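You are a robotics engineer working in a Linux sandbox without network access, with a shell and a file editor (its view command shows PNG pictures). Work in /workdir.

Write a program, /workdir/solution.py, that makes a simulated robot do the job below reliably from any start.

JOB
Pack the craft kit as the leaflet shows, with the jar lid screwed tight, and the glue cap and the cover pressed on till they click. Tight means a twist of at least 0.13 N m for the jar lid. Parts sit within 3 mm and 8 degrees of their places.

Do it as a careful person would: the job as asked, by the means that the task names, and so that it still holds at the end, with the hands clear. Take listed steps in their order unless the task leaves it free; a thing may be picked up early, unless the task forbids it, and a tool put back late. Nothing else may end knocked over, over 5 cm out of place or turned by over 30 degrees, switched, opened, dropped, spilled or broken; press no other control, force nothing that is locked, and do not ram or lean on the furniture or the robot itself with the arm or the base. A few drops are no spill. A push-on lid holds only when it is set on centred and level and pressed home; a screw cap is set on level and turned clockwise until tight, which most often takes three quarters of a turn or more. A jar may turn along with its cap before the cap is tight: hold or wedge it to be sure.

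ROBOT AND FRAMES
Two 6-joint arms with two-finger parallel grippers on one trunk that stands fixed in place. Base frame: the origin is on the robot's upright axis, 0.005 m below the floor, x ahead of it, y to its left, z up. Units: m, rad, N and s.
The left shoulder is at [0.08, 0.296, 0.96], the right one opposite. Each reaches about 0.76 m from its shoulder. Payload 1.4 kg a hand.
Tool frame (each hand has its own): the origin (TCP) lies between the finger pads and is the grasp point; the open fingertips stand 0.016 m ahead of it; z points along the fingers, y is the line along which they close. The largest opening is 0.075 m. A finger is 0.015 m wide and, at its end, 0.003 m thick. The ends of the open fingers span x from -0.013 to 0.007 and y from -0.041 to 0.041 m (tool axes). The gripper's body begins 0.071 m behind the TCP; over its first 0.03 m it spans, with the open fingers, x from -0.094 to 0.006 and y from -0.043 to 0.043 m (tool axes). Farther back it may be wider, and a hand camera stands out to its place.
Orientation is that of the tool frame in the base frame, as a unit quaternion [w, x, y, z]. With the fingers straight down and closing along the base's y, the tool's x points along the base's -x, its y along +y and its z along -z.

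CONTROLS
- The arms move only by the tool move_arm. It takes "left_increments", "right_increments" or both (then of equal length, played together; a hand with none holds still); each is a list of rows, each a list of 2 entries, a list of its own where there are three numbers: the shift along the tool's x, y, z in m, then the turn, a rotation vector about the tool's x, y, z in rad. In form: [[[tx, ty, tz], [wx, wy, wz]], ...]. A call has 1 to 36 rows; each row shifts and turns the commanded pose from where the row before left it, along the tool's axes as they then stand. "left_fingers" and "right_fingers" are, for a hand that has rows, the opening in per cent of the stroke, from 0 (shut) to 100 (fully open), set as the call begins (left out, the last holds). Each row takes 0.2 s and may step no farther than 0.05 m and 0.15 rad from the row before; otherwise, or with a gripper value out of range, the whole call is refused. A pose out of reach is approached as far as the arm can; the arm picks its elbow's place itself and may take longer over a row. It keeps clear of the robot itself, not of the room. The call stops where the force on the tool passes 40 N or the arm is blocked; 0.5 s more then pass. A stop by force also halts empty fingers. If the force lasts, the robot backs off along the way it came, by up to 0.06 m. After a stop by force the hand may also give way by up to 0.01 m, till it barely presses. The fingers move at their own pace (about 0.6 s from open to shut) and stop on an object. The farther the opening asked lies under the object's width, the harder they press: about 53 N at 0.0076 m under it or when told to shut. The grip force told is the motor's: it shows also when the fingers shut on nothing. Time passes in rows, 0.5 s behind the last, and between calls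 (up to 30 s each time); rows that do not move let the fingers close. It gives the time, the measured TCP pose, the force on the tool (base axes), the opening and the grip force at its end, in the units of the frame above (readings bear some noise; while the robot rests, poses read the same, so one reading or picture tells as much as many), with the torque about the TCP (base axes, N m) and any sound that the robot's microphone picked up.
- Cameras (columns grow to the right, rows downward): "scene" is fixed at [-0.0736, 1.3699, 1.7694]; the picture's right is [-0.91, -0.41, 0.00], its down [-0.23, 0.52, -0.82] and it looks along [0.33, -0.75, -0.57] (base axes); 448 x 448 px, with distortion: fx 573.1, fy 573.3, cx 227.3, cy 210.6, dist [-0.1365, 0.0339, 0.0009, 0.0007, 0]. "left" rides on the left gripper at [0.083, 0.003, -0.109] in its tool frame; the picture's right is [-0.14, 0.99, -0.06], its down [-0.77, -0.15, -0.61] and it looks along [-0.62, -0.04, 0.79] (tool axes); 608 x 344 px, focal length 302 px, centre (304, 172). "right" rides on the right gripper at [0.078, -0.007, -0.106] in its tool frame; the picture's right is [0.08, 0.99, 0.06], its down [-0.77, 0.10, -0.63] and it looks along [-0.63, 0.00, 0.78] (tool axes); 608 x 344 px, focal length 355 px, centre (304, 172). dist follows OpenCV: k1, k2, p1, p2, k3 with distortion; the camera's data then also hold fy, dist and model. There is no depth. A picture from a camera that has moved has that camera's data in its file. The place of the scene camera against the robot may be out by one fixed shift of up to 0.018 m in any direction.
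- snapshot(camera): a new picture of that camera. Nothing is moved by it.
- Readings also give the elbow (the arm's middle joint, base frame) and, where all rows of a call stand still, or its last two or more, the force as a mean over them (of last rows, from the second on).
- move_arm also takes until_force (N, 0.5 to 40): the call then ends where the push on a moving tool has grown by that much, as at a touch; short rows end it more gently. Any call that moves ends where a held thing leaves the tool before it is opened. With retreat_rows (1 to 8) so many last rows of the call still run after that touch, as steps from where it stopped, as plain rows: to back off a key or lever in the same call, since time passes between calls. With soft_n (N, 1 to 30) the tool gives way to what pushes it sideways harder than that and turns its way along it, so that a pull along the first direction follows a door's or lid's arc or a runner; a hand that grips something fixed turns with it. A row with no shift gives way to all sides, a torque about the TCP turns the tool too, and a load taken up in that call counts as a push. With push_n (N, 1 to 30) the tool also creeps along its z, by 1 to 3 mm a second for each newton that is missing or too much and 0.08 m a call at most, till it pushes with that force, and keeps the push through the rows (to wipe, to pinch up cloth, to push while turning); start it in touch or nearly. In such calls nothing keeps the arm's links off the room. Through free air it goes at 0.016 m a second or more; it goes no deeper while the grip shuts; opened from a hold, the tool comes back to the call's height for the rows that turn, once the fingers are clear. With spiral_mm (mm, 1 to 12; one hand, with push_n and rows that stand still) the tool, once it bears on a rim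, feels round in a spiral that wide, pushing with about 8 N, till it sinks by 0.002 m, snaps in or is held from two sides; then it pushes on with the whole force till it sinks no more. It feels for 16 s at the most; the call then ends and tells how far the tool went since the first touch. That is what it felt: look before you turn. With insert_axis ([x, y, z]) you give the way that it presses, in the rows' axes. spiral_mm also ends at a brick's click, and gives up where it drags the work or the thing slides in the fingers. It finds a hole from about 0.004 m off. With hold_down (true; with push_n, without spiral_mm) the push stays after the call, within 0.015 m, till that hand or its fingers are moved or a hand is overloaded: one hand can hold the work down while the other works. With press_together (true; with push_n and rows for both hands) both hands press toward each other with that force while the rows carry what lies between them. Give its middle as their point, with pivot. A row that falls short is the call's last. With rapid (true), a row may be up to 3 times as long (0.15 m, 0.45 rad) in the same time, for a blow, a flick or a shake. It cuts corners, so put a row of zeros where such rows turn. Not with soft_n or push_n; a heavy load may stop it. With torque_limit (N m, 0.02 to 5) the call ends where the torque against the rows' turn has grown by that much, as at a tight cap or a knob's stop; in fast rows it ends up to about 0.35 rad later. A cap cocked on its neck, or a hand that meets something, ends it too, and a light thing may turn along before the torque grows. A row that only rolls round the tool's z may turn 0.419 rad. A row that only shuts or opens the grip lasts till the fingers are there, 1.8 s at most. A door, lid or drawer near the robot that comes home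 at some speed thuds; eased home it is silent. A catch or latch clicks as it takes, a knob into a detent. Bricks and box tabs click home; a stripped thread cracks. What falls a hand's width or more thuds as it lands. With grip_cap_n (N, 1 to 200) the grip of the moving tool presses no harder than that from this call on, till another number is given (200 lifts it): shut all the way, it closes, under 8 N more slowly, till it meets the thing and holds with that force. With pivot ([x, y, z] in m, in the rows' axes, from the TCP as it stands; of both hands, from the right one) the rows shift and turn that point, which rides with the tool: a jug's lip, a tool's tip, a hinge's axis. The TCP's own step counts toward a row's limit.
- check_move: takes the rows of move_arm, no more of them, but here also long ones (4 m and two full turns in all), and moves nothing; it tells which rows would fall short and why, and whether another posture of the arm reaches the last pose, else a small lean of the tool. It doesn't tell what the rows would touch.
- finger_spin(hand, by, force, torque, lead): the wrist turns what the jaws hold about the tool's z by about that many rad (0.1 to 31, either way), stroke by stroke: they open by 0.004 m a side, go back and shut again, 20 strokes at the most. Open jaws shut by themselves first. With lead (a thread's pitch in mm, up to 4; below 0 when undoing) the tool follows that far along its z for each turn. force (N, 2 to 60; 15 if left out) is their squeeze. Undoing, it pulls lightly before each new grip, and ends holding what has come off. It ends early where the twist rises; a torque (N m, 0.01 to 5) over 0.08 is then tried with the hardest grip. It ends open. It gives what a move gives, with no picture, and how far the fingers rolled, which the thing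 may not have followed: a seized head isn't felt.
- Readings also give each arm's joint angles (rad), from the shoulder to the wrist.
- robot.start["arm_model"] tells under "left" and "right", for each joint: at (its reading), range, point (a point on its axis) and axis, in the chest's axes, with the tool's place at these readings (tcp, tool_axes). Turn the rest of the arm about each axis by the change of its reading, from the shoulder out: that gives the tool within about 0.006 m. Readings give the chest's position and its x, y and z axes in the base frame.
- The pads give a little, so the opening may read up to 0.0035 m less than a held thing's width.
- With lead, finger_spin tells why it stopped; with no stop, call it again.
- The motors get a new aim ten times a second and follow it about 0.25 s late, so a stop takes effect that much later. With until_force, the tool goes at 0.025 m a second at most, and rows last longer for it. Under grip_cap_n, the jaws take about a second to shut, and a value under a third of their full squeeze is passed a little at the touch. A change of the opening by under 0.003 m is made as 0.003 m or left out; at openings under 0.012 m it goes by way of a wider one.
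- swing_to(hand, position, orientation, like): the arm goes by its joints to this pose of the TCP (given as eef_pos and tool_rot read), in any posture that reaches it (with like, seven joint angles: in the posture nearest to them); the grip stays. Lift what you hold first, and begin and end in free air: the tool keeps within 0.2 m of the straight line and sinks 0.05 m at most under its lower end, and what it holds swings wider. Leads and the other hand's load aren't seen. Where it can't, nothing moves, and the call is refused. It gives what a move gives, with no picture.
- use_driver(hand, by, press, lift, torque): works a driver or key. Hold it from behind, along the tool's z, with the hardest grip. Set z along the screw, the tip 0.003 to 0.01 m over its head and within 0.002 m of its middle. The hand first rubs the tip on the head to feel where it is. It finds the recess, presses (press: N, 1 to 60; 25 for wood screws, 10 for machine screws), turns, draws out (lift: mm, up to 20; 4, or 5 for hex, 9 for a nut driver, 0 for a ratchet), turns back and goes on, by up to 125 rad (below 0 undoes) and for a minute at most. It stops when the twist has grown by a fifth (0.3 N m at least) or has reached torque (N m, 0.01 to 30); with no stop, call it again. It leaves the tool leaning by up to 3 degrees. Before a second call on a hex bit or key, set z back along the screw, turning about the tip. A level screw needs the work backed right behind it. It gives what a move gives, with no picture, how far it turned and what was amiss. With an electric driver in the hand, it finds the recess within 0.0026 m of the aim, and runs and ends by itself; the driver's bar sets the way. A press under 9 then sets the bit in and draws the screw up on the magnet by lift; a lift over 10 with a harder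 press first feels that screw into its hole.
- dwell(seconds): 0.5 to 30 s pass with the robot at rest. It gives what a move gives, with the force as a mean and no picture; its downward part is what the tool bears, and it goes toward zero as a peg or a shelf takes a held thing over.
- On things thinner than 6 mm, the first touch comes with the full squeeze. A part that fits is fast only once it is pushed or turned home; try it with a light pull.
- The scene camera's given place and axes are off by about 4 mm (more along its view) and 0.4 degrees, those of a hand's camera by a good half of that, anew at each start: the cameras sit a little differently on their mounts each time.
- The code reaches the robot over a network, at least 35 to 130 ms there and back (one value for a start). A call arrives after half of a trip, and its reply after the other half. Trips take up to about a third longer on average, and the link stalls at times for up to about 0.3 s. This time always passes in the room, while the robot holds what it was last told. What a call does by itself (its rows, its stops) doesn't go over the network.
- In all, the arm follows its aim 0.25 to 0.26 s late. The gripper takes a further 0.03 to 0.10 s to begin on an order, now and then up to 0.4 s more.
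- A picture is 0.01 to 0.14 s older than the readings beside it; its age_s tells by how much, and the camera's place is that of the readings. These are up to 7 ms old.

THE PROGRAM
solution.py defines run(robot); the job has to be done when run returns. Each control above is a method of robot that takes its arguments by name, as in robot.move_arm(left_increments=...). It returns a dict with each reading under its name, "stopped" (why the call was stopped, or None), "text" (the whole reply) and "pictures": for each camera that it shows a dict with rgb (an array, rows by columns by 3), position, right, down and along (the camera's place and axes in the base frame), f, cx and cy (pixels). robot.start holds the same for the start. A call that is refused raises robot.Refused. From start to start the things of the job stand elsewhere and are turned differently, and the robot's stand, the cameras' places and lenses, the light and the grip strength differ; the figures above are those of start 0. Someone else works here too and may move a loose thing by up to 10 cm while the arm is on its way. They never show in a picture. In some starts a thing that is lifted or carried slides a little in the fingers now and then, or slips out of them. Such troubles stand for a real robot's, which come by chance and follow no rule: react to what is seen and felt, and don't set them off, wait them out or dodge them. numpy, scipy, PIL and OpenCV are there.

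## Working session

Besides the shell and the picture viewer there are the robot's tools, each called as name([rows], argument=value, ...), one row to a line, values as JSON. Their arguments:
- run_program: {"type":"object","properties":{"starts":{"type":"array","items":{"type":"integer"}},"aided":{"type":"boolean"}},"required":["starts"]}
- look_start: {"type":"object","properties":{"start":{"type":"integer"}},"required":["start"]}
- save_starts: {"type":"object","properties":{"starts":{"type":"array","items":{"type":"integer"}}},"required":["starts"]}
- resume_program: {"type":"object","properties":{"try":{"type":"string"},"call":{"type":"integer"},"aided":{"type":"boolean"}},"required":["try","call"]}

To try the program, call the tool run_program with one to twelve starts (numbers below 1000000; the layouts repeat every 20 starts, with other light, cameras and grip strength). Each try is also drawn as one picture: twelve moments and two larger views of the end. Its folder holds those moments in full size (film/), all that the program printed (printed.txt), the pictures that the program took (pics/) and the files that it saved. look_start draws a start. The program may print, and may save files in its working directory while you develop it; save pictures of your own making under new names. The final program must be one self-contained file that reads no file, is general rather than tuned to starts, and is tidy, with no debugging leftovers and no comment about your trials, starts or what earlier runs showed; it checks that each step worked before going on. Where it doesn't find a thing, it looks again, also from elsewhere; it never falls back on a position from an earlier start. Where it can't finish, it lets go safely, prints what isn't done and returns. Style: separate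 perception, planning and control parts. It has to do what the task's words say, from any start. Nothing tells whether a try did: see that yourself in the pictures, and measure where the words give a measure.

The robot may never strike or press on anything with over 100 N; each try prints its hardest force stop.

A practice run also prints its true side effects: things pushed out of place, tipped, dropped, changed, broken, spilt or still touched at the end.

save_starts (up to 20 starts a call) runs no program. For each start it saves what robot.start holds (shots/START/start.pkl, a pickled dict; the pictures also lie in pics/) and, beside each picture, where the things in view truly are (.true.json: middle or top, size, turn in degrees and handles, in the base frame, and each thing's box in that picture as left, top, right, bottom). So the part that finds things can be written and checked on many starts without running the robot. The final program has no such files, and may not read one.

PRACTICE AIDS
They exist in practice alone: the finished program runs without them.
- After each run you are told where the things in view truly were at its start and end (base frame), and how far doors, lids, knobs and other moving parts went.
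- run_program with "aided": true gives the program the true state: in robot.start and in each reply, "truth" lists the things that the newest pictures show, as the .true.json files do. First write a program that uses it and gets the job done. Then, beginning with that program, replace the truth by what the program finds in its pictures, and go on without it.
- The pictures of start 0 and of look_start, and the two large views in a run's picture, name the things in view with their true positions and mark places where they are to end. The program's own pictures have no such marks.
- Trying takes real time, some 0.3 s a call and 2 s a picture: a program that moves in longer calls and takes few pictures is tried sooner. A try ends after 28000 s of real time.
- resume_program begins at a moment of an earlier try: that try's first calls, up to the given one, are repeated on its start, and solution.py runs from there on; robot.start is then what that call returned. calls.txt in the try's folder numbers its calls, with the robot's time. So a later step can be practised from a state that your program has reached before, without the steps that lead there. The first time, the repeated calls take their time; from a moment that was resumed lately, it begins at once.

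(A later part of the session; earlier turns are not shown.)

```bash
cd /workdir && cat src/s5_plan.py
```

```text
# ======================================================================================
# Planning
# ======================================================================================

DOWN = np.diag([-1.0, 1.0, -1.0])
PAD = np.array([-0.003, 0, 0.009])
TIP_CORNERS = np.array([[0.0053, 0, TIP], [-0.0066, 0, TIP]])
LEANS = np.array([-0.7, -0.6, -0.45, -0.3, -0.15, 0, 0.12, 0.24, 0.36, 0.48, 0.6, 0.7, 0.78, 0.86, 0.93, 1, 1.05])
DRAG_ATTITUDES = ([-0.3, -0.15, 0, 0.15, 0.3],  # swings, leans and rolls
                  np.r_[-0.8:1:0.08, 1:1.17:0.02], [-1.9, -1.5, -1.1, -0.7, 0, 0.7, 1.1, 1.5, 1.9])
SURVEY = np.array([  # postures for looking round: turn toward the middle, reach, height, lean, roll
    (0, 0.2, 0.99, 0.3, 0), (0.3, 0.2, 0.99, 0, 0), (0.15, 0.27, 0.99, 0, 0.8), (0, 0.27, 0.99, 0.15, 1.2),
    (0.15, 0.34, 0.99, 0.15, 1.95), (0.6, 0.42, 0.99, 0, 1.95), (0.15, 0.34, 0.99, 0.3, 0.8),
    (0.6, 0.42, 0.96, 0.1, 0.3)])
SHELF = (upright(0.05, 0, 0.805), (0.255, 0.86, 0), 0.064)  # the trunk's plate that carries the arms

# Balls (x, y, z, radius; mm, tool frame) that enclose a finger, measured from its pad, and the rest of the hand.
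FINGER_BALLS = np.array([(2, 1, 13, 3), (-4, 1, 13, 3), (1, 2, 3, 5), (-12, 2, 3, 5), (0, 4, -10, 6), (-22, 4, -10, 6),
                         (-2, 7, -25, 9), (-17, 7, -25, 9), (-32, 7, -25, 9), (-5, 11, -45, 14), (-26, 11, -45, 14),
                         (-48, 11, -45, 14)]) * MM
HAND_BALLS = np.array([(x, y, -74, 17) for x in (-6, -32, -58, -82) for y in (-44, -15, 15, 44)] +
                      [(-44, 0, -110, 42), (-44, 0, -166, 45), (15, 0, -112, 14), (45, 0, -110, 14)]) * MM
CAMERA, CAMERA_RADIUS = np.array([0.08, 0, -0.107]), 0.021
FIELD_OF_VIEW = np.array([0.88, 0.49])  # tangents of the half angles
LINE_OF_SIGHT = np.outer([0.2, 0.4, 0.6, 0.8], CAMERA)


def tool_axes(heading, lean=0.0, roll=0.0):
    """Fingers down, the camera behind them as seen along the heading, the fingertips leant forward."""
    return turns(2, heading) @ turns(1, -lean) @ DOWN @ turns(2, roll)


def posture(hand, inward, reach, height, lean, roll):
    """Joints from the arm's turn toward the middle, the wrist's reach and the tool's height, lean and roll."""
    axes = tool_axes(inward * INWARD[hand], lean, roll * INWARD[hand])
    place = ROOT[hand] + turns(2, inward * INWARD[hand]) @ [reach, 0, 0] + axes @ [TCP_OFFSET, 0, HAND + WRIST]
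    return np.clip(backward(hand, frame((*place[:2], height), axes)), *JOINT_LIMITS)


def parked(hand, roll=0):
    return posture(hand, 0.15, 0.17, 1.04, 0.25, roll)


def hull_planes(points):
    """Rows (nx, ny, d) such that the largest n.p + d is about the distance outside the points' convex hull."""
    return ConvexHull(np.asarray(points)[:, :2]).equations


def beyond(planes, points):
    return (points[..., :2] @ planes[:, :2].T + planes[:, 2]).max(-1)


def carried(poses, points):
    """The points in each of an array of poses."""
    return points @ np.swapaxes(poses[..., :3, :3], -1, -2) + poses[..., None, :3, 3]


def moved(poses, shifts):
    return frames(poses[..., :3, 3] + shifts, poses[..., :3, :3])


class Move(NamedTuple):
    """Takes a part from start to goal. grasp is the tool's pose in the part.

    Kinds: seat, relay (to a resting place), slide (the base), drag (with the fingertips on top), screw.
    """

    cost: float
    part: Part
    hand: str
    hold: Hold | None
    grasp: np.ndarray
    start: np.ndarray
    goal: np.ndarray
    kind: str


def cheapest(moves):
    return min(filter(None, moves), key=lambda move: move.cost, default=None)


class Space:
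    """Tells how much room an arm has, and finds ways through it."""

    def __init__(self, scene):
        self.scene = scene
        self.footprints = np.zeros((0, 3))
        self.table_planes = self.open_planes = None

    def learn(self):
        """The table surely reaches as far as things have been seen on it, and no wall stands between them."""
        rims = [apply(pose, part.shape.rim * self.scene.size) for part, pose in self.scene.poses().items()]
        self.footprints = np.vstack([self.footprints, *rims])
        self.table_planes = hull_planes(self.footprints)
        self.open_planes = hull_planes(np.vstack([self.footprints, spots((-0.2, 0.17), (-0.42, 0.42), 0)]))

    def obstacles(self, poses):
        """Upright prisms (pose, outline, height) for the things at these poses."""
        size, prisms = self.scene.size, [SHELF]
        for part, pose in poses.items():
            pieces = [((0, 0), part.shape.outline, {BASE: 17, COVER: 81}.get(part, part.shape.height))]
            if part is BASE:
                pieces += [(SPOOL.seat[:2], disc(4), 41), (ROLL.seat[:2], disc(11.3), 29)]
            if part is COVER:
                pieces += [((0, 0), (70, 16, 0), 101.5)]
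            prisms += [(pose @ frame(np.r_[at, 0] * size), np.multiply(outline, size), height * size)
                       for at, outline, height in pieces]
        return prisms

    def hand_balls(self, hand):
        camera = self.scene.calibration.mounts.get(hand, frame(CAMERA))[:3, 3]
        return np.vstack([HAND_BALLS, np.r_[camera, CAMERA_RADIUS]])

    def balls(self, hand, joints, opening, load=np.zeros((0, 3))):
        """Centres and radii of balls round the fingers, the hand, what it holds, and the arm."""
        calibration = self.scene.calibration
        finger = FINGER_BALLS + [0, opening / 2, 0, 0]
        own = np.vstack([finger, finger * [1, -1, 1, 1], self.hand_balls(hand), np.c_[load, np.zeros(len(load))]])
        _, elbow, pitch, wrist = np.moveaxis(forward(hand, joints)[1], -2, 0)
        ahead = np.cross(unit(wrist - pitch), turns(2, joints[..., 0])[..., 1])
        arm = np.stack([wrist + 0.068 * ahead] + [pitch + t * (elbow - pitch) for t in (0, 0.25, 0.5, 0.75, 1)], -2)
        centres = np.concatenate([carried(calibration.tool_at(hand, joints), own[:, :3]), arm], -2)
        return centres, np.r_[own[:, 3], 0.04, [0.048] * 5]

    @staticmethod
    def clearance(centres, radii, prisms):
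        gaps = np.full(centres.shape[:-1], 1.0)
        for pose, outline, height in prisms:
            near = centres[..., 2] - radii < pose[2, 3] + height + 0.03
            x, y, z = apply(inverse(pose), centres[near]).T
            side, top = outline_distance(x, y, *outline), np.maximum(z - height, -z)
            gaps[near] = np.minimum(gaps[near], np.where((side > 0) & (top > 0), np.hypot(side, top),
                                                         np.maximum(side, top)))
        return (gaps - radii).min(-1)

    def arm_clearance(self, hand, centres, radii):
        """Room to the other arm, which waits parked."""
        other = HANDS[hand == "left"]
        there, sizes = self.balls(other, parked(other), 0.03)
        there, sizes, big = there[sizes > 0.02], sizes[sizes > 0.02] + 0.035, radii > 0.02
        return (norm(centres[..., big, None, :] - there) - radii[big, None] - sizes).min((-1, -2))

    def trespass(self, centres, radii):
        """A cost for reaching past the things, where a wall or the leaflet (which leans back) may stand."""
        if self.open_planes is None:
            return np.zeros(centres.shape[:-2])
        past = beyond(self.open_planes, centres) + radii - 0.015
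        low = past - 0.5 * (centres[..., 2] - self.scene.calibration.table)
        return 15 * np.maximum(past.max(-1), 0) + 80 * np.maximum(low.max(-1), 0)

    def raised(self, hand, joints, height):
        tool = self.scene.calibration.tool_at(hand, joints)
        if tool[2, 3] >= height:
            return joints
        off_shelf = shifted(tool, (max(0.25 - tool[0, 3], 0), 0, height - tool[2, 3]))
        return limited(self.scene.calibration.joints_for(hand, off_shelf), min(joints[2], 0.4))

    def route(self, hand, start, end, opening, load=np.zeros((0, 3))):
        """Postures from start to end along the lowest way that keeps clear, and how short of room that is."""
        prisms, table, ways = self.obstacles(self.scene.poses()), self.scene.calibration.table, []
        prisms += [(frame(place), disc(0.1 + part.shape.outline[0] / 2 * MM), part.shape.height * MM)
                   for part, place in self.scene.lost.items()
                   if part in self.scene.missing() and part is not self.scene.held]
        for height, fold in itertools.product(np.arange(0.08, 0.31, 0.03), (0, 0.25, 0.5)):
            a, b = (self.raised(hand, joints, table + height) for joints in (start, end))
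            middle = self.raised(hand, (a + b) / 2 + fold * np.array([0, -1, 1, 0, 0, 0]), table + height)
            path = np.vstack([np.linspace(p, q, 10) for p, q in itertools.pairwise([start, a, middle, b, end])])
            centres, radii = self.balls(hand, path, opening, load)
            room = np.min([self.clearance(centres, radii, prisms), self.arm_clearance(hand, centres, radii),
                           (centres[..., 2] - radii).min(-1) - table], 0)
            gone = np.r_[0, np.cumsum(norm(np.diff(centres[:, 0], axis=0)))]
            need = np.minimum(np.minimum(room[0] + 0.15 * gone, room[-1] + 0.15 * (gone[-1] - gone)) - 0.003, 0.025)
            short = max((need - room).max(), 0)
            ways.append((300 * short + gone[-1] + height + self.trespass(centres, radii).max(), short, path))
        _, short, path = min(ways, key=lambda way: way[0])
        return path, short


class Planner:
    """Chooses which hand takes a part, how, and by way of which resting place."""

    def __init__(self, scene, space):
        self.scene, self.space = scene, space
        self.failures, self.rounds = [], 0

    def lookouts(self):
        """Hands and postures from which the whole table shows; each round has somewhat different ones."""
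        shift = np.array([0.08, 0.025, -0.015, 0, 0.4]) * np.sin(2.1 * self.rounds)
        shift[0] = abs(shift[0])
        self.rounds += 1
        return [(hand, posture(hand, *station)) for hand in HANDS for station in SURVEY + shift]

    def lookouts_on(self, place, count=3):
        """Hands and postures from which this place shows well, each from another side."""
        calibration, ranked, chosen = self.scene.calibration, [], []
        stations = list(itertools.product(np.arange(-0.2, 0.9, 0.2), (0.24, 0.32, 0.4, 0.45),
                                          [calibration.table + 0.19], (0, 0.15), np.arange(-1.8, 1.9, 0.45)))
        for hand in HANDS:
            joints = np.array([posture(hand, *station) for station in stations])
            cameras = calibration.tool_at(hand, joints) @ calibration.mounts[hand]
            x, y, z = np.einsum("ni,nij->jn", place - cameras[:, :3, 3], cameras[:, :3, :3])
            centres, radii = self.space.balls(hand, joints, 0)
            behind_fingers = (np.abs(x) < 0.17 * z) & (y > -0.2 * z)
            cost = np.hypot(np.arctan2(x, z) / 2, np.arctan2(y, z) + 0.24) + 2 * np.abs(z - 0.3) + 0.2 * behind_fingers
            cost += self.space.trespass(centres, radii) + 9 * (self.space.arm_clearance(hand, centres, radii) < 0.02)
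            ranked += zip(cost, [hand] * len(cost), joints, cameras[:, :3, 3])
        for _, hand, joints, eye in sorted(ranked, key=lambda entry: entry[0]):
            if len(chosen) < count and all(norm(eye - other) > 0.08 for *_, other in chosen):
                chosen.append((hand, joints, eye))
        return [(hand, joints) for hand, joints, _ in chosen]

    def opening(self, hold):
        return min((hold.width + hold.room) * self.scene.size, FULL_OPENING)

    def standoff(self, part, hold, tools):
        """The shift from a grasp to where the fingers are over the part and the camera sees it."""
        way = unit(0.4 * UP - tools[..., :3, 2])
        top = 30 if part is BASE else max(part.shape.height, (part.righted or part).shape.height)
        return way / way[..., 2:] * ((top - hold.height) * self.scene.size + 0.015)

    def grasps(self, hold):
        """The tool's poses in the part for this hold, and their leans."""
        headings = np.arange(0, 2 * np.pi, np.pi / 8) if hold.across is None else [hold.across - np.pi / 2]
        headings, leans = (a.ravel() for a in np.meshgrid(headings, LEANS))
        axes = tool_axes(headings, leans)
        places = np.r_[hold.at, 0] * self.scene.size - axes @ PAD
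        places[:, 2] = hold.height * self.scene.size - (axes[:, 2] @ TIP_CORNERS.T).min(1)
        return frames(places, axes), leans

    def effort(self, hand, tools, shifts, opening, part, pose, others, reserve=0.15):
        """What it costs to stand at each tool pose on the part, and at its shifts; infinite where that can't be.

        reserve is how much the elbow stays bent, for later corrections.
        """
        space = self.space
        joints = self.scene.calibration.joints_for(hand, np.stack([tools] + [moved(tools, s) for s in shifts], -3))
        slack = np.minimum(joints - JOINT_LIMITS[0] - [0, 0, reserve, 0, 0, 0], JOINT_LIMITS[1] - joints).min(-2)
        able, cost = (slack > 0.03).all(-1), np.full(tools.shape[:-2], np.inf)
        if able.any():
            joints, slack = joints[able], slack[able]
            centres, radii = space.balls(hand, joints, opening)
            fingers, things = np.arange(len(radii)) < 2 * len(FINGER_BALLS), space.obstacles(others)
            body, sizes = centres[..., ~fingers, :], radii[~fingers]
            rooms = np.min([space.clearance(body, sizes, things),
                            space.clearance(centres[..., fingers, :], radii[fingers], things),
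                            space.clearance(body, sizes, space.obstacles({part: pose})),
                            space.arm_clearance(hand, centres, radii),
                            (body[..., 2] - sizes).min(-1) - self.scene.calibration.table], 2)
            strain = np.maximum(0.2 - slack, 0).sum(1) + np.square(joints[:, 0, 4:]) @ [0.8, 0.05]
            tight = 60 * np.maximum(0.008 - rooms.min(0), 0) + 80 * np.maximum(0.012 - rooms[0], 0)
            tight[rooms.min(0) <= 0] = np.inf
            veiled = space.clearance(carried(tools[able], LINE_OF_SIGHT), 0.004, things) < 0
            cost[able] = strain + tight + veiled + space.trespass(centres, radii).max(1)
        for failed_hand, tool in self.failures:
            alike = (norm((tools - tool)[..., :3, 3]) < 0.03) & (norm((tools - tool)[..., :3, 0]) < 0.45)
            cost += 0.6 * alike * (failed_hand == hand)
        return cost

    def blindness(self, hand, tools, base):
        """A cost for tool poses from which little of the base shows."""
        points = apply(base, spots(range(-110, 111, 20), range(-66, 67, 22), 17) * self.scene.size)
        seen = carried(np.linalg.inv(tools @ self.scene.calibration.mounts[hand]), points)
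        share = (np.abs(seen[..., :2]) < FIELD_OF_VIEW * seen[..., 2:]).all(-1).mean(-1)
        return np.where(share > 0.05, 8 * np.maximum(0.2 - share, 0), np.inf)

    def options(self, hand, part, hold, pose, others, final=False):
< truncated lines 267-300 >
...eat" if final else "slide" if part is BASE else "relay")
        return best

    def resting_places(self, part, base, keep_clear):
        """Free poses on the table, the handiest first, each with a cost."""
        scene, start = self.scene, self.scene.loose[part]
        places = table_grid(WORK_AREA, 0.025, scene.calibration.table).reshape(-1, 3)
        places = places[(beyond(self.space.table_planes, places) < 0) & (places[:, 0] > 0.27)]
        steps = yaw_of(start) + np.arange(0, part.period - 0.01 if part.period else 0.1, np.pi / 6)
        places, yaws = np.repeat(places, len(steps), 0), np.tile(steps, len(places))
        rims = posed(np.vstack([part.shape.rim, part.shape.rim / 2]) * scene.size, places, yaws)
        room = self.space.clearance(rims, 0.0, self.space.obstacles(self._others(part)))
        if keep_clear is not None:
            room = np.minimum(room, beyond(keep_clear, rims).min(1) - 0.005)
        reach = {hand: norm((places - ROOT[hand])[:, :2]) for hand in HANDS}
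        cost = 1.2 * norm(places - start[:3, 3]) + 12 * np.maximum(0.045 - room, 0)
        cost += 0.1 * np.abs(wrap(yaws - yaw_of(start), part.period or 1))
        for end, weight in ((start, 1.5), (scene.seat(part, base), 5)):
            cost += weight * np.min([np.maximum(np.maximum(reach[hand], norm((end[:3, 3] - ROOT[hand])[:2])), 0.43) +
                                     np.maximum(0.3 - reach[hand], 0) + 0.3 * np.maximum(reach[hand] - 0.43, 0) - 0.43
                                     for hand in HANDS], 0)
        cost[(room < 0.018) | (beyond(self.space.table_planes, rims).max(1) > 0.005)] = np.inf
        while cost.min(initial=np.inf) < np.inf:
            k = cost.argmin()
            yield cost[k], upright(*places[k], yaws[k])
            cost[(norm(places - places[k]) < 0.04) & (yaws == yaws[k])] = np.inf

    def relay(self, part, picks, puts, base=None, keep_clear=None):
        """The first move of the cheapest way to the seat that leads over one resting place or several."""
        places, rests, best = self.resting_places(part, base, keep_clear), [], None
        for count, good_enough in ((12, 2.5), (24, 3.5), (90, 0)):
            rests += [(0.8 + 0.5 * cost, self.table_of(part, pose)) for cost, pose in itertools.islice(places, count)]
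            to_go = collections.defaultdict(lambda: np.inf, {key: cost for key, (cost, _) in puts.items()})
            for _ in range(3):
                tolls = [toll + min([(cost + to_go[key]).min() for key, (cost, _) in rest.items()] +
                                    [np.inf if keep_clear is None else 5]) for toll, rest in rests]
                for toll, (_, rest) in zip(tolls, rests):
                    to_go.update({key: np.minimum(to_go[key], cost + toll) for key, (cost, _) in rest.items()})
            for toll, (_, rest) in zip(tolls, rests):
                move = self.link(part, picks, rest)
                if move and move.cost + toll < (best.cost if best else np.inf):
                    best = move._replace(cost=move.cost + toll)
            if best and best.cost < good_enough:
                break
        return best

    def rightings(self, part, pose):
        """The options for giving a fallen part its quarter turn on the spot.

        Where the hand would come too near the table, the part is let go a little early or high, and settles by itself.
        """
        size, shape, others, options = self.scene.size, part.righted.shape, self._others(part), {}
        early = np.linspace(0, 0.5, 4)[:, None]
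        axes = turns(2, np.arange(0, 6.28, np.pi / 12)) @ turns(1, early * np.arctan(shape.outline[0] / shape.height))
        turned = frames(0, axes) @ inverse(shape.laid_over(size))
        turned = moved(turned, -UP * carried(turned, part.shape.hull * size)[..., 2:].min(-2))
        for hand, hold in itertools.product(HANDS, part.holds):
            grasps = self.grasps(hold)[0][:, None, None]
            balls = np.vstack([self.space.hand_balls(hand) + [0, 0, 0, 0.011], np.c_[TIP_CORNERS, [0.004] * 2]])
            drop = (balls[:, 3] - carried(turned @ grasps, balls[:, :3])[..., 2]).max(-1, initial=0)
            goals, low = frames(pose[:3, 3] + UP * drop[..., None], np.eye(3)) @ turned, drop < 0.014
            tools, cost = (goals @ grasps)[low], np.where(low, 3 * early**2 + 200 * drop, np.inf)
            cost[low] += self.effort(hand, tools, [self.standoff(part, hold, tools), UP * 0.028], self.opening(hold),
                                     part.righted, pose, others)
            cost, goals = cost.reshape(len(grasps), -1), goals.reshape(len(grasps), -1, 4, 4)
            options[hand, hold] = cost.min(1), goals[np.arange(len(grasps)), cost.argmin(1)]
        return options

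    def toward_upright(self, part):
        """The next move that rights a fallen part, or lays it where that can be done."""
        start = self.scene.loose[part]
        picks = self.table_of(part, start)
        moves = [self.scene.flat(start) and self.link(part, picks, self.rightings(part, start))]
        for toll, pose in itertools.islice(self.resting_places(part, None, None), 48):
            rest = self.table_of(part, pose)
            first = self.link(part, picks, rest)
            second = first and self.link(part, rest, self.rightings(part, pose))
            moves.append(second and first._replace(cost=first.cost + second.cost + 0.8 + 0.5 * toll))
        return cheapest(moves) or self.make_room(part) or self.drag(part)

    def touches(self, part, start, pull):
        """Where the fingertips may bear on a part for this pull, each with a cost.

        They catch best just past an edge. On the flat top they may slip, and near its front they would tip the part.
        """
        size, height, ahead, places = self.scene.size, part.shape.height, unit(pull), []
        if part in (BOTTLE, JAR):
            return []
        if part is BASE:
            return [(apply(start, np.r_[other.seat[:2], 16] * size), 0) for other in (STAMP, BOTTLE, JAR)]
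        backs = -np.sign(ahead @ start[:3, :2]) * start[:3, :2] if part.period else -ahead[:, None]
        for back, width in zip(backs.T, (HANDLE if part is COVER else part.shape).outline):
            places += [(start[:3, 3] + (UP * height + (width / 2 + past) * back) * size, cost)
                       for past, cost in ((7, 0), (4, 0.5), (3, 0.9), (-2, 3), (-10, 3.1), (-16, 3.3))
                       if back @ ahead < -0.5 and (past > 0 or width + past > 0.5 * height + norm(pull) / size)]
        return places

    def drag(self, part, others=None):
        """The cheapest way to draw a part into easier reach with the closed fingertips on top of it."""
        scene, moves = self.scene, []
        start, others = scene.poses()[part], self._others(part) if others is None else others
        swing, lean, roll = (a.ravel() for a in np.meshgrid(*DRAG_ATTITUDES))
        for hand in HANDS:
            away = (start[:3, 3] - ROOT[hand]) * [1, 1, 0]
            ahead = unit(away) * np.sign(0.3 - norm(away))
            axes = tool_axes(np.arctan2(away[1], away[0]) + swing, lean, roll)
            corners = np.einsum("nij,nj->ni", axes, TIP_CORNERS[(axes[:, 2] @ TIP_CORNERS.T).argmin(1)])
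            for angle, length in itertools.product((0, -0.4, 0.4, -0.8, 0.8), (0.08, 0.05, 0.03, 0.014)):
                pull = length * rot(UP * angle) @ ahead
                rims = apply(start, part.shape.rim * scene.size) + np.linspace(0.3, 1, 5)[:, None, None] * pull
                if (self.space.clearance(rims, 0.0, self.space.obstacles(others)).min() < 0.012 or
                        beyond(self.space.table_planes, rims).max() > 0.02):
                    continue
                for touch, risk in self.touches(part, start, pull):
                    tools = frames(touch - corners, axes)
                    cost = self.effort(hand, tools, [UP * 0.025, pull], 0, part, start, others, reserve=0.06)
                    cost += risk * (0.6 + 10 * length) + np.abs(lean) + 0.1 * np.abs(roll) + 2 * angle**2 - 10 * length
                    if cost.min() < np.inf:
                        moves.append(Move(5 + cost.min(), part, hand, None, inverse(start) @ tools[cost.argmin()],
                                          start, shifted(start, pull), "drag"))
        return cheapest(moves)

    def toward_seat(self, part):
        """The next move that gets the part to its seat, or nearer to that."""
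        picks = self.table_of(part, self.scene.loose[part])
        puts = self.table_of(part, self.scene.seat(part), True)
        hides_the_kit = part is COVER and not self.scene.flat(self.scene.loose[part])
        moves = [None if hides_the_kit else self.link(part, picks, puts, True)]
        if not moves[0] or moves[0].cost > 1.2:
            moves.append(self.link(part, picks, picks) and self.relay(part, picks, puts))
        distance = min(norm((self.scene.loose[part][:3, 3] - ROOT[hand])[:2]) for hand in HANDS)
        if all(not move or move.cost > 6 for move in moves) and not 0.22 < distance < 0.5:
            moves.append(self.drag(part))
        return cheapest(moves) or self.make_room(part)

    def out_of_the_way(self, part, keep_clear, base=None):
        puts = self.table_of(part, self.scene.seat(part, base), True, {})
        return self.relay(part, self.table_of(part, self.scene.loose[part]), puts, base, keep_clear)

    def make_room(self, part):
        """Moves a neighbour away that keeps the hands from the part."""
        pose = self.scene.poses()[part]
        for other in sorted(self.scene.loose, key=lambda other: norm((self.scene.loose[other] - pose)[:3, 3])):
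            rest = {p: at for p, at in self._others(part).items() if p is not other}
            picks = self.table_of(part, pose, others=rest)
            wish = other is not part and (self.link(part, picks, picks) or self.drag(part, rest))
            if wish:
                palm = apply(wish.start @ wish.grasp, np.vstack([HAND_BALLS[:, :3], CAMERA]))
                move = self.out_of_the_way(other, hull_planes(np.vstack([palm, pose[:3, 3] + ring(0.04, 0)])))
                if move:
                    return move
        return None

    def workable(self, base):
        """Whether a hand could seat every part that is still to go in, with the base at this pose."""
        return all(any(np.isfinite(cost).any() for cost, _ in
                       self.table_of(part, self.scene.seat(part, base), True, {}).values())
                   for part in PARTS[::-1] if part not in self.scene.seated)

    def swept(self, goal):
        return hull_planes(np.vstack([self.scene.hull(BASE, pose) for pose in (self.scene.calibration.base, goal)]))

    def in_the_way(self, planes):
        return [part for part, pose in self.scene.loose.items()
                if beyond(planes, self.scene.hull(part, pose)).min() < 0.011]

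    def base_goal(self):
        """The pose for the base that brings its seats within easy reach for the least shifting of things."""
        scene, start, ranked = self.scene, self.scene.calibration.base, []
        parts = [part for part in PARTS if part not in scene.seated]
        roots = np.array([ROOT[hand][:2] for hand in HANDS])[:, None]
        fetch = norm(np.array([scene.loose.get(part, start)[:2, 3] for part in parts]) - roots)
        for dx, dy, turn in itertools.product(np.arange(-0.3, 0.05, 0.02), np.arange(-0.24, 0.25, 0.02),
                                              (0, -0.22, 0.22, -0.45, 0.45)):
            goal = nudged(start, np.r_[dx, dy, 0, UP * turn])
            rim = apply(goal, BASE.shape.rim * scene.size)
            reach = norm(apply(goal, np.array([part.seat for part in parts]) * scene.size)[:, :2] - roots)
            if rim[:, 0].min() < 0.25 or (LID in parts and reach[:, parts.index(LID)].min() > 0.44):
                continue
            leans = np.maximum(np.stack([np.maximum(reach, fetch), reach]) - 0.45, 0).min(1) / 0.22
            cost = np.minimum(np.where(leans[0] < 0.48, 2 * leans[0]**2, 9), 1 + 2 * leans[1]**2).sum()
            cost += 40 * max(reach[fetch[:, -1].argmin(), -1] - 0.47, 0)  # the cover is too big to hand over
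            cost += 100 * max(beyond(self.space.table_planes, rim).max() - 0.015, 0)
            cost += sum(3 if part is COVER else 1 for part in self.in_the_way(self.swept(goal)))
            ranked.append((cost + 4 * np.hypot(dx, dy) + abs(turn) + 0.6 * (norm([dx, dy, turn]) > 0.01), goal))
        ranked.sort(key=lambda entry: entry[0])
        return next((goal for _, goal in ranked[:80] if self.workable(shifted(goal, (0.01, 0, 0)))), None)

    def toward_base_goal(self, goal):
        """The next move that gets the base to its goal: things in its way go first."""
        planes, start = self.swept(goal), self.scene.calibration.base
        blockers = self.in_the_way(planes)
        for part in sorted(blockers, key=lambda part: -part.shape.outline[1]):
            move = self.out_of_the_way(part, planes, goal)
            if move:
                return move
        if blockers:
            return None
        picks = self.table_of(BASE, start, others={p: at for p, at in self._others(BASE).items()
                                                   if p is not ROLL or p in self.scene.loose})
        for share in (1, 0.5):
            puts = self.table_of(BASE, nudged(start, share * twist_between(start, goal)), others=self.scene.loose)
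            move = self.link(BASE, picks, puts)
            if move:
                return move
        return self.drag(BASE) or self.make_room(BASE)

    def stroke(self):
        """The longest and easiest clockwise stroke on the jar's lid."""
        seat, hold, step, moves = self.scene.seat(LID), LID.holds[0]._replace(height=4), np.pi / 12, []
        grasp = self.grasps(hold)[0][LEANS == 0][0]
        poses = seat @ frames(0, turns(2, -step * np.arange(33)))
        for hand in HANDS:
            cost = self.effort(hand, poses @ grasp, [UP * 0.03], self.opening(hold), LID, seat, self._others(LID, True))
            moves += [Move(cost[k:k + n + 1].max() - n * step, LID, hand, hold, grasp, poses[k], poses[k + n], "screw")
                      for k in range(24) for n in range(2, 9)]
        return cheapest(move for move in moves if move.cost < np.inf)

    def next_move(self, part):
        """What to do next for this part. The base is brought within easy reach first."""
        scene, base = self.scene, self.scene.calibration.base
        if part is LID and part in scene.seated:
            return self.stroke() or self.drag(BASE)
        if scene.stance(part).righted:
            return self.toward_upright(scene.stance(part))
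        if not scene.seated or not self.workable(base):
            goal = self.base_goal()
            move = goal is not None and not np.allclose(goal, base) and self.toward_base_goal(goal)
            if move:
                return move
        return self.toward_seat(part)
```

```bash
cd /workdir && cat src/s6_control.py
```

```text
# ======================================================================================
# Control
# ======================================================================================

STILL = [[0, 0, 0], [0, 0, 0]]
DEAD_BAND = np.array([0.0003, 0.0025, 0.0009, 0.0026, 0.0034, 0.0037])  # how far each joint trails its aim
GUARD_FORCE = 22  # N
HARDEST_GRIP = 200  # N
TIGHT = 0.14  # N m
TIGHTENING = [(34, 0.17), (35, 0.16), (36, 0.15), (36, TIGHT)]  # push (N) and twist (N m), as the jar keeps slipping
SCREWING = (2.5, 22)  # rad; a lid that binds sooner, or still doesn't after that, hasn't caught the thread
MOST_STEPS = 30  # for each part


class Setback(Exception):
    """A step didn't work out. weight is how many further steps that uses up."""

    def __init__(self, reason, weight=2):
        super().__init__(reason)
        self.weight = weight


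class Arms:
    """Motions of the two arms, in calibrated poses."""

    def __init__(self, robot, calibration):
        self.robot, self.calibration, self.readings = robot, calibration, robot.start
        self.slack = {hand: np.zeros(6) for hand in HANDS}
        self.push, self.clicked = 0.0, False

    def joints(self, hand):
        return backward(hand, tool_reading(self.readings, hand))

    def tool(self, hand):
        return self.calibration.tool_at(hand, self.joints(hand))

    def opening(self, hand):
        return self.readings[hand + "_opening"]

    def load(self, hand):
        """How hard the tool presses down. Along a stretched arm, the force read is mostly the joints' friction."""
        joints, force = self.joints(hand), np.array(self.readings[hand + "_wrist_force"])
        shoulder, _, wrist, _ = forward(hand, joints)[1]
        along = (wrist - shoulder) / norm((wrist - shoulder)[:2])
        return force[2] - (joints[2] < 0.8) * along[2] * (force[:2] @ along[:2])

    def look(self, hand):
        return self.calibration.place(View(self.robot.snapshot(camera=hand)["pictures"][hand], self.readings, hand))

    def play(self, hand, rows, opening=None, **options):
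        if opening is not None:
            options[hand + "_fingers"] = float(np.clip(100 * opening / FULL_OPENING, 0, 100))
        for k in range(0, len(rows), 36):
            try:
                self.readings = self.robot.move_arm(**{hand + "_increments": rows[k:k + 36]}, **options)
            except self.robot.Refused as refusal:
                raise Setback(f"refused: {refusal}") from refusal
            self.clicked |= bool(re.search("^heard.*(snap|click)", self.readings["text"], re.MULTILINE))
            if self.readings["stopped"]:
                raise Setback(self.readings["stopped"])

    def squeeze(self, hand, force):
        self.play(hand, [STILL] * 3, 0, grip_cap_n=force)

    def _aim(self, hand, aims, rest, **options):
        steps = [inverse(a) @ b for a, b in itertools.pairwise(forward(hand, aims)[0])]
        self.play(hand, [[s[:3, 3].tolist(), rotvec(s).tolist()] for s in steps] + [STILL] * rest, **options)

    def follow(self, hand, path, pace=0.04, swing=0.135, rest=1, **options):
        """Runs through the postures at up to pace metres and swing radians a row, easing in and out."""
        path = np.vstack([np.linspace(a, b, 4) for a, b in itertools.pairwise(path)])
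        twists = np.array([twist_between(a, b) for a, b in itertools.pairwise(forward(hand, path)[0])])
        gone = np.r_[0, np.cumsum(np.maximum(norm(twists[:, :3]) / pace, norm(twists[:, 3:]) / swing) + 1e-9)]
        speeds = np.r_[0.3, 0.7, np.ones(int(gone[-1]) - 1), 0.7, 0.3] if gone[-1] > 1 else np.ones(1)
        stops = np.r_[0, np.cumsum(speeds)] * gone[-1] / speeds.sum()
        path = np.stack([np.interp(stops, gone, column) for column in path.T], -1)
        aims = [path[0] + self.slack[hand]]
        for before, joints in itertools.pairwise(path):
            self.slack[hand] = np.clip(self.slack[hand] + 4 * (joints - before), -DEAD_BAND, DEAD_BAND)
            aims.append(joints + self.slack[hand])
        self._aim(hand, aims + self.push * give(hand, path), rest, **options)

    def straight(self, hand, *targets, pace=0.015, **options):
        poses = [nudged(a, t * twist_between(a, b)) for a, b in itertools.pairwise([self.tool(hand), *targets])
                 for t in np.linspace(0, 1, 6)]
        path = self.calibration.joints_for(hand, np.array(poses))
        self.follow(hand, [self.joints(hand), *limited(path[1:] + self.joints(hand) - path[0])], pace, **options)

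    def lift(self, hand, height, **options):
        self.straight(hand, shifted(self.tool(hand), UP * height), **options)

    def reach(self, hand, target, tolerance, **options):
        """Goes straight to a pose in free air and makes up for what the soft joints leave."""
        for gain in (1, 0.8, 0.7, 0.6):
            self.straight(hand, nudged(self.tool(hand), gain * twist_between(self.tool(hand), target)), **options)
            miss = twist_between(self.tool(hand), target)
            if norm(miss[:3] * [1, 1, 0.6]) < tolerance and norm(miss[3:]) < 12 * tolerance:
                return
        if norm(miss[:3]) > 0.005:
            raise Setback("the hand doesn't get to its place")

    def turn(self, hand, centre, angle, **options):
        """Turns about the upright through a point of the tool; returns whether a torque limit ended that, and where."""
        start, stopped = self.tool(hand), False
        axis = frame(apply(start, centre))
        try:
            self.straight(hand, *(axis @ upright(0, 0, 0, share * angle) @ inverse(axis) @ start
                                  for share in np.linspace(0.1, 1, 10)), swing=0.1, **options)
        except Setback as stop:
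            if "torque grew" not in str(stop):
                raise
            stopped = True
        return stopped, yaw_of(self.tool(hand) @ inverse(start))

    def bear(self, hand, force):
        """Presses straight down with this force on what the tool touches, or nearly touches."""
        for _ in range(11):
            joints, change = self.joints(hand), np.clip(force - self.load(hand), -12, 7)
            if abs(change) < 2:
                break
            self._aim(hand, joints + np.outer(self.load(hand) + np.linspace(0, change, 3), give(hand, joints)), 3)
        self.push = force

    def ease(self, hand):
        if self.load(hand) > 5:
            self.bear(hand, 2.5)
        self.push = 0.0


class Packer:
    """Carries the leaflet's steps out."""

    def __init__(self, robot):
        self.scene = Scene()
        self.calibration, self.space = self.scene.calibration, Space(self.scene)
        self.planner, self.arms = Planner(self.scene, self.space), Arms(robot, self.calibration)
        self.working, self.given_up = None, set()
        self.screwed = 0.0

    # ---- getting about and looking

    def travel(self, hand, joints, opening=None, pace=0.045):
        if self.working not in (None, hand):
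            self.park()
        scene, self.working = self.scene, hand
        load = scene.hull(scene.held, scene.in_hand) if scene.held else np.zeros((0, 3))
        path, short = self.space.route(hand, self.arms.joints(hand), limited(joints),
                                       self.arms.opening(hand) if opening is None else opening, load)
        if short > 0.02:
            raise Setback("no clear way")
        self.arms.follow(hand, path, pace, rest=2, opening=opening)

    def park(self):
        if self.working:
            self.travel(self.working, parked(self.working), 0.02)
        self.working = None

    def begin(self):
        """Parks the arms and measures the fingertips, against another background if they don't show well."""
        for hand in HANDS:
            views = [self.arms.look(hand)]
            for roll in (0, 0.7, -0.7):
                self.arms.follow(hand, [self.arms.joints(hand), parked(hand, roll)], rest=2)
                views.append(self.arms.look(hand))
                if self.calibration.see_fingers(views):
                    break
            if roll:
                self.arms.follow(hand, [self.arms.joints(hand), parked(hand)])

    def look_from(self, hand, joints):
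        self.travel(hand, joints, 0.003)
        return self.arms.look(hand)

    def observe(self, hand):
        """Looks, and returns the poses of the base and the loose parts that show."""
        view = self.arms.look(hand)
        base = self.scene.observe_base(view)
        return {BASE: None if base is None else level(base), **self.scene.observe_loose(view)}

    def survey(self):
        """Looks all over the table for the base and the missing parts."""
        scene = self.scene
        views = [self.look_from(hand, joints) for hand, joints in self.planner.lookouts()]
        self.calibration.see_table(views)
        if not scene.base_found:
            scene.find_base(views)
        if not scene.base_found:
            raise Setback("the base doesn't show", 6)
        scene.find_parts([self.calibration.place(view) for view in views], scene.missing())
        self.space.learn()

    def search(self, part):
        """Looks for a part round where it was last."""
        place, views = self.scene.lost[part], []
        for hand, joints in self.planner.lookouts_on(place):
            views.append(self.look_from(hand, joints))
            base = self.scene.observe_base(views[-1])
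            if base is not None and part not in FASTENED and self.scene.observe_seated(views[-1], part, base):
                return
            self.scene.find_parts(views, [part], around(place))
            if part in self.scene.loose:
                return

    def inspect(self, parts):
        """Makes sure that these parts sit in their seats."""
        scene, doubts = self.scene, dict.fromkeys(parts, 0)
        for hand, joints in self.planner.lookouts_on(self.calibration.base[:3, 3]):
            view = self.look_from(hand, joints)
            base = scene.observe_base(view)
            for part in list(doubts) if base is not None else ():
                verdict = scene.observe_seated(view, part, base)
                doubts[part] += verdict is False
                if verdict:
                    del doubts[part]
            if not doubts:
                return
        wrong = [part for part, count in doubts.items() if count > 1]
        for part in wrong:
            scene.lose(part, scene.seat(part))
        if wrong:
            raise Setback(f"the {wrong[0].name} isn't in its seat")

    # ---- taking and leaving

    def locate(self, move):
        """Looks at the part that the hand is near, and returns its pose if all is still about as planned."""
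        before, seen = dict(self.scene.loose), self.observe(move.hand)
        if move.part in self.scene.seated and seen[BASE] is not None:
            seen[move.part] = self.scene.seat(move.part, seen[BASE])
        if seen.get(move.part) is None:
            self.scene.lose(move.part, move.start)
            raise Setback(f"the {move.part.name} isn't where it was")
        pose = turned_like(move.part, seen[move.part], move.start)
        change = twist_between(move.start, pose)
        if norm(change[:3]) > 0.012 or norm(change[3:]) > 0.15:
            raise Setback(f"the {move.part.name} has moved")
        for other, at in before.items():
            if other not in self.scene.loose or norm((self.scene.loose[other] - at)[:3, 3]) > 0.025:
                raise Setback(f"the {other.name} has moved", 0)
        return pose

    def holds(self, move):
        """Whether anything is between the shut fingers; a part that has slid may hang by its neck."""
        return 0.005 < self.arms.opening(move.hand) < move.hold.width * self.scene.size + 0.006

    def grip(self, move):
        """Shuts the fingers on the part and returns its pose."""
        hand, arms = move.hand, self.arms
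        standoff = self.planner.standoff(move.part, move.hold, move.start @ move.grasp)
        self.travel(hand, self.calibration.joints_for(hand, shifted(move.start @ move.grasp, standoff)),
                    self.planner.opening(move.hold))
        arms.reach(hand, shifted(self.locate(move) @ move.grasp, standoff - 0.008 * unit(standoff)), 0.0015)
        pose = self.locate(move)
        self.shut_on(move, pose)
        return pose

    def shut_on(self, move, pose):
        self.arms.reach(move.hand, pose @ move.grasp, 0.0012, pace=0.005, rest=2, until_force=GUARD_FORCE)
        self.arms.squeeze(move.hand, move.part.squeeze)
        if abs(self.arms.opening(move.hand) + 0.001 - move.hold.width * self.scene.size) > 0.0045:
            raise Setback(f"the fingers missed the {move.part.name}")

    def take(self, move):
        """Grips the part, once more if the first grip is seen to be too far off for seating it, and lifts it."""
        scene, arms, hand = self.scene, self.arms, move.hand
        pose = self.grip(move)
        scene.observe_grip(arms.look(hand), move.part, pose, move.grasp)
        if move.kind == "seat" and norm((inverse(scene.in_hand) - move.grasp)[:3, 3] * [0.5, 0.5, 1]) > 0.0018:
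            pose = arms.tool(hand) @ scene.in_hand
            arms.play(hand, [STILL] * 2, self.planner.opening(move.hold))
            self.shut_on(move, pose)
            scene.observe_grip(arms.look(hand), move.part, pose, move.grasp)
        arms.lift(hand, 0.025, pace=0.008, rest=2)
        scene.observe_held(arms.look(hand))

    def carry(self, move, height):
        """Brings the held part over its goal."""
        tool = shifted(move.goal, UP * height) @ inverse(self.scene.in_hand)
        self.travel(move.hand, self.calibration.joints_for(move.hand, tool), pace=0.03)
        if not self.holds(move):
            raise Setback(f"the {move.part.name} has slipped out")

    def let_go(self, move):
        arms, hand = self.arms, move.hand
        arms.ease(hand)
        self.scene.held = None
        arms.play(hand, [STILL] * 2, self.planner.opening(move.hold) - 0.006 * (move.kind == "seat"))
        tool = arms.tool(hand)
        arms.straight(hand, shifted(tool, self.planner.standoff(move.part, move.hold, tool)), pace=0.008, rest=2)

    def set_down(self, move):
        arms, scene = self.arms, self.scene
        self.carry(move, 0.025)
        view = arms.look(move.hand)
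        scene.observe_base(view)
        scene.observe_held(view)
        arms.reach(move.hand, shifted(move.goal, UP * 0.006) @ inverse(scene.in_hand), 0.0015, pace=0.005,
                   until_force=GUARD_FORCE)
        arms.straight(move.hand, shifted(move.goal, UP * -0.002) @ inverse(scene.in_hand), pace=0.003)
        scene.leave(move.part, move.goal)
        self.let_go(move)
        self.observe(move.hand)

    # ---- the kinds of move

    def relay(self, move):
        """Carries a part to a resting place."""
        self.take(move)
        self.set_down(move)

    def slide(self, move):
        """Grips the base and draws it over the table."""
        arms, hand, lift = self.arms, move.hand, UP * 0.002
        self.grip(move)
        try:
            arms.straight(hand, shifted(arms.tool(hand), lift), shifted(move.goal @ move.grasp, lift), pace=0.008)
        finally:
            self.calibration.loosen_base(0.01, arms.tool(hand) @ inverse(move.grasp))
        self.let_go(move)
        self.observe(hand)

    def drag(self, move):
        """Draws a thing that can't be gripped where it is with the closed fingertips."""
        scene, arms, hand = self.scene, self.arms, move.hand
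        self.travel(hand, self.calibration.joints_for(hand, shifted(move.start @ move.grasp, UP * 0.025)), 0.0)
        tool, pull = self.locate(move) @ move.grasp, (move.goal - move.start)[:3, 3]
        arms.reach(hand, shifted(tool, UP * 0.003), 0.0015, pace=0.005)
        arms.bear(hand, 5)
        arms.straight(hand, shifted(arms.tool(hand), pull), pace=0.005)
        arms.ease(hand)
        arms.lift(hand, 0.04, pace=0.01, rest=2)
        scene.lose(move.part, move.goal)
        if move.part is not BASE:
            self.search(move.part)
            if (scene.loose.get(move.part, move.goal) - move.start)[:3, 3] @ unit(pull) < 0.006:
                raise Setback(f"the {move.part.name} didn't come along", 0)

    def seat(self, move):
        """Takes a part and puts it in its place in the kit."""
        part, scene = move.part, self.scene
        self.take(move)
        self.insert(move)
        scene.seated[part] = scene.place(part)
        if part in (CAP, COVER):
            scene.fast.add(part)
        self.screwed = 0.0
        self.let_go(move)
        if part not in scene.fast:
            self.confirm(move)

    def screw(self, move):
        """One clockwise stroke on the lid.

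        Once the lid binds, the hand bears down to hold the jar still. It has to meet the full twist twice, and then
        turns on a little.
        """
        arms, hand, pose = self.arms, move.hand, self.grip(move)
        centre, left = (inverse(arms.tool(hand)) @ pose)[:3, 3] * [1, 0, 1], -yaw_of(inverse(move.start) @ move.goal)
        hard, tight = TIGHTENING[int(np.clip((self.screwed - 10) / 2, 0, len(TIGHTENING) - 1))]
        arms.squeeze(hand, HARDEST_GRIP)
        stops = 0
        for push, twist, most in ((14, 0.05, left), (hard, tight, left), (hard, TIGHT, 0.6), (hard, 0.22, 0.7)):
            arms.bear(hand, push)
            stopped, gone = arms.turn(hand, centre, -min(left, most), torque_limit=twist)
            stops, left, self.screwed = stops + stopped, left + gone, self.screwed - gone
            if not stopped or left < 0.6:
                break
        arms.ease(hand)
        if stops > 2 and self.screwed < SCREWING[0] or self.screwed > SCREWING[1]:
            arms.bear(hand, 14)
            arms.turn(hand, centre, -yaw_of(inverse(move.start) @ move.goal) - left + 0.3)
            arms.ease(hand)
            self.scene.unseat(LID)
            raise Setback("the lid hasn't caught the thread")
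        if stops > 2 and self.scene.fingertips_over(arms.look(hand), LID) > -0.0015:
            self.scene.fast.add(LID)
        self.let_go(move)
        self.confirm(move)

    # ---- putting a part into its seat

    def gauge(self, move, sunk=False):
        """Looks at the held part and its seat; returns the tool, the part and the seat as they appear."""
        scene, view = self.scene, self.arms.look(move.hand)
        base = scene.observe_base(view)
        rim_merges = move.part is COVER and (view.tool @ scene.in_hand)[2, 3] < self.calibration.table + 0.04
        if base is None or not (rim_merges or scene.observe_held(view, sunk) or sunk):
            raise Setback(f"lost sight of the {move.part.name} or its seat")
        pose = view.tool @ scene.in_hand
        seat = turned_like(move.part, scene.seat(move.part, base), pose)
        if norm((seat - move.goal)[:3, 3]) > 0.02:
            raise Setback("the base has moved")
        return view.tool, pose, seat

    def line_up(self, move, offset, tolerance):
        """Corrects by sight till the part hangs level at this offset from its seat; returns the tool pose for that."""
        for attempt in range(7):
            tool, pose, seat = self.gauge(move)
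            target, rim = shifted(seat, offset), move.part.shape.rim * self.scene.size
            aim, misses = target @ inverse(pose) @ tool, apply(target, rim) - apply(pose, rim)
            if norm(misses * [1, 1, 0.45]).max() < tolerance * (1 + 0.15 * attempt):
                return aim
            self.arms.reach(move.hand, aim, tolerance, pace=0.005, until_force=GUARD_FORCE)
        raise Setback(f"the {move.part.name} can't be lined up")

    def sink(self, move, aim, height):
        """Lowers the tool to aim; returns whether the part is felt and seen to reach this height over its seat."""
        arms, hand, size = self.arms, move.hand, self.scene.size
        above = shifted(aim, UP * ((arms.tool(hand) - aim)[2, 3] - 0.0015))
        arms.straight(hand, above, shifted(aim, UP * -0.002), pace=0.003, rest=2)
        felt, entry = (arms.tool(hand) - aim)[2, 3], min(move.part.entry, 12) * size
        self.calibration.loosen_base(0.001)
        _, pose, seat = self.gauge(move, sunk=True)
        seen = apply(inverse(seat) @ pose, move.part.shape.rim * size)[:, 2] - height
        on_the_rim = move.part is LID and seen.mean() > (entry - height) / 2
        return felt < 0.0025 and seen.max() < 0.63 * entry and np.ptp(seen) < 0.46 * entry and not on_the_rim

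    def insert(self, move):
        """Lowers the part into its seat. Further attempts aim off along the line of sight, the least sure direction."""
        part, hand, arms = move.part, move.hand, self.arms
        entry, rest = part.entry * self.scene.size, {LID: 0.0045, CAP: 0.0015, COVER: 0.002}.get(part, 0)
        hover, stages = entry + 0.003, (entry - 0.003, rest) if part is SPOOL else (rest,)
        self.carry(move, 0.075 if part is COVER else entry + 0.02)
        for aside in (0, 0, 0.0015, -0.0015):
            if part is COVER:
                self.line_up(move, UP * 0.072, 0.003)
            ahead = unit(np.cross(arms.tool(hand)[:3, 1], UP))
            aim = self.line_up(move, UP * hover + aside * ahead, 0.0011 if part is COVER else 0.0008)
            sunk = all(self.sink(move, shifted(aim, UP * (height - hover)), height) for height in stages)
            if sunk and (part not in (CAP, COVER) or self.press_home(move)):
                return
            arms.ease(hand)
            arms.lift(hand, (aim - arms.tool(hand))[2, 3] + 0.003, pace=0.006)
        raise Setback(f"the {part.name} doesn't go in")

    def press_home(self, move):
        """Presses harder and harder till there is a click; returns whether there was one."""
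        for force in (6, 12, 18, 24, 29, 33):
            if not self.arms.clicked:
                if force > 0.6 * move.part.squeeze:
                    self.arms.squeeze(move.hand, force / 0.6)
                self.arms.bear(move.hand, force)
        return self.arms.clicked

    def confirm(self, move):
        """Looks whether the part that was just let go sits right, from other sides too if that is in doubt."""
        view = self.arms.look(move.hand)
        base = self.scene.observe_base(view)
        if base is None or not self.scene.observe_seated(view, move.part, base):
            self.inspect([move.part])

    # ---- the job

    def execute(self, move):
        self.arms.clicked = False
        try:
            getattr(self, move.kind)(move)
        except Setback:
            self.planner.failures.append((move.hand, (move.goal if self.scene.held else move.start) @ move.grasp))
            self.recover(move)
            if move.part in self.scene.seated:
                self.inspect([move.part])
            raise

    def recover(self, move):
        """Leaves the hand empty and raised; a part that it still holds goes back to where it was taken."""
        scene, arms, hand = self.scene, self.arms, move.hand
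        arms.ease(hand)
        if scene.held and self.holds(move):
            try:
                arms.lift(hand, 0.07 if move.part is COVER else 0.03, pace=0.008)
                return self.set_down(move._replace(kind="relay", goal=move.start))
            except Setback as setback:
                print(setback)
        if scene.held:
            scene.lose(move.part, arms.tool(hand))
        if self.working == hand:
            arms.play(hand, [STILL] * 2, self.planner.opening(move.hold) if move.hold else 0)
            arms.lift(hand, 0.04, pace=0.01)

    def step(self, part):
        """Does the next thing that this part needs."""
        scene = self.scene
        if scene.base_found:
            for other in scene.missing():
                if other in scene.lost and (other is part or other not in self.given_up):
                    self.search(other)
        for _ in range(2):
            if not scene.base_found or part in scene.missing() or set(scene.missing()) - self.given_up:
                self.survey()
        self.given_up = set(scene.missing())
        if part in self.given_up:
            raise Setback(f"the {part.name} doesn't show", 12)
        if part not in scene.undone():
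            return
        move = self.planner.next_move(part)
        if not move:
            self.survey()
            raise Setback(f"no way to get at the {part.name}", 10)
        if part is COVER and move.kind == "seat":
            self.inspect([other for other in scene.seated if other not in CARRIER.values()])
        self.execute(move)

    def pack(self):
        self.begin()
        budget = dict.fromkeys(PARTS, MOST_STEPS)
        while (undone := self.scene.undone()) and budget[undone[0]] > 0:
            try:
                budget[undone[0]] -= 1
                self.step(undone[0])
            except Setback as setback:
                budget[undone[0]] -= setback.weight
                print(setback)
        self.park()


def run(robot):
    packer = Packer(robot)
    try:
        packer.pack()
    except Setback as setback:
        print(setback)
    undone = packer.scene.undone()
    print("Not done: " + ", ".join(part.name for part in undone) if undone else "The kit is packed.")
```

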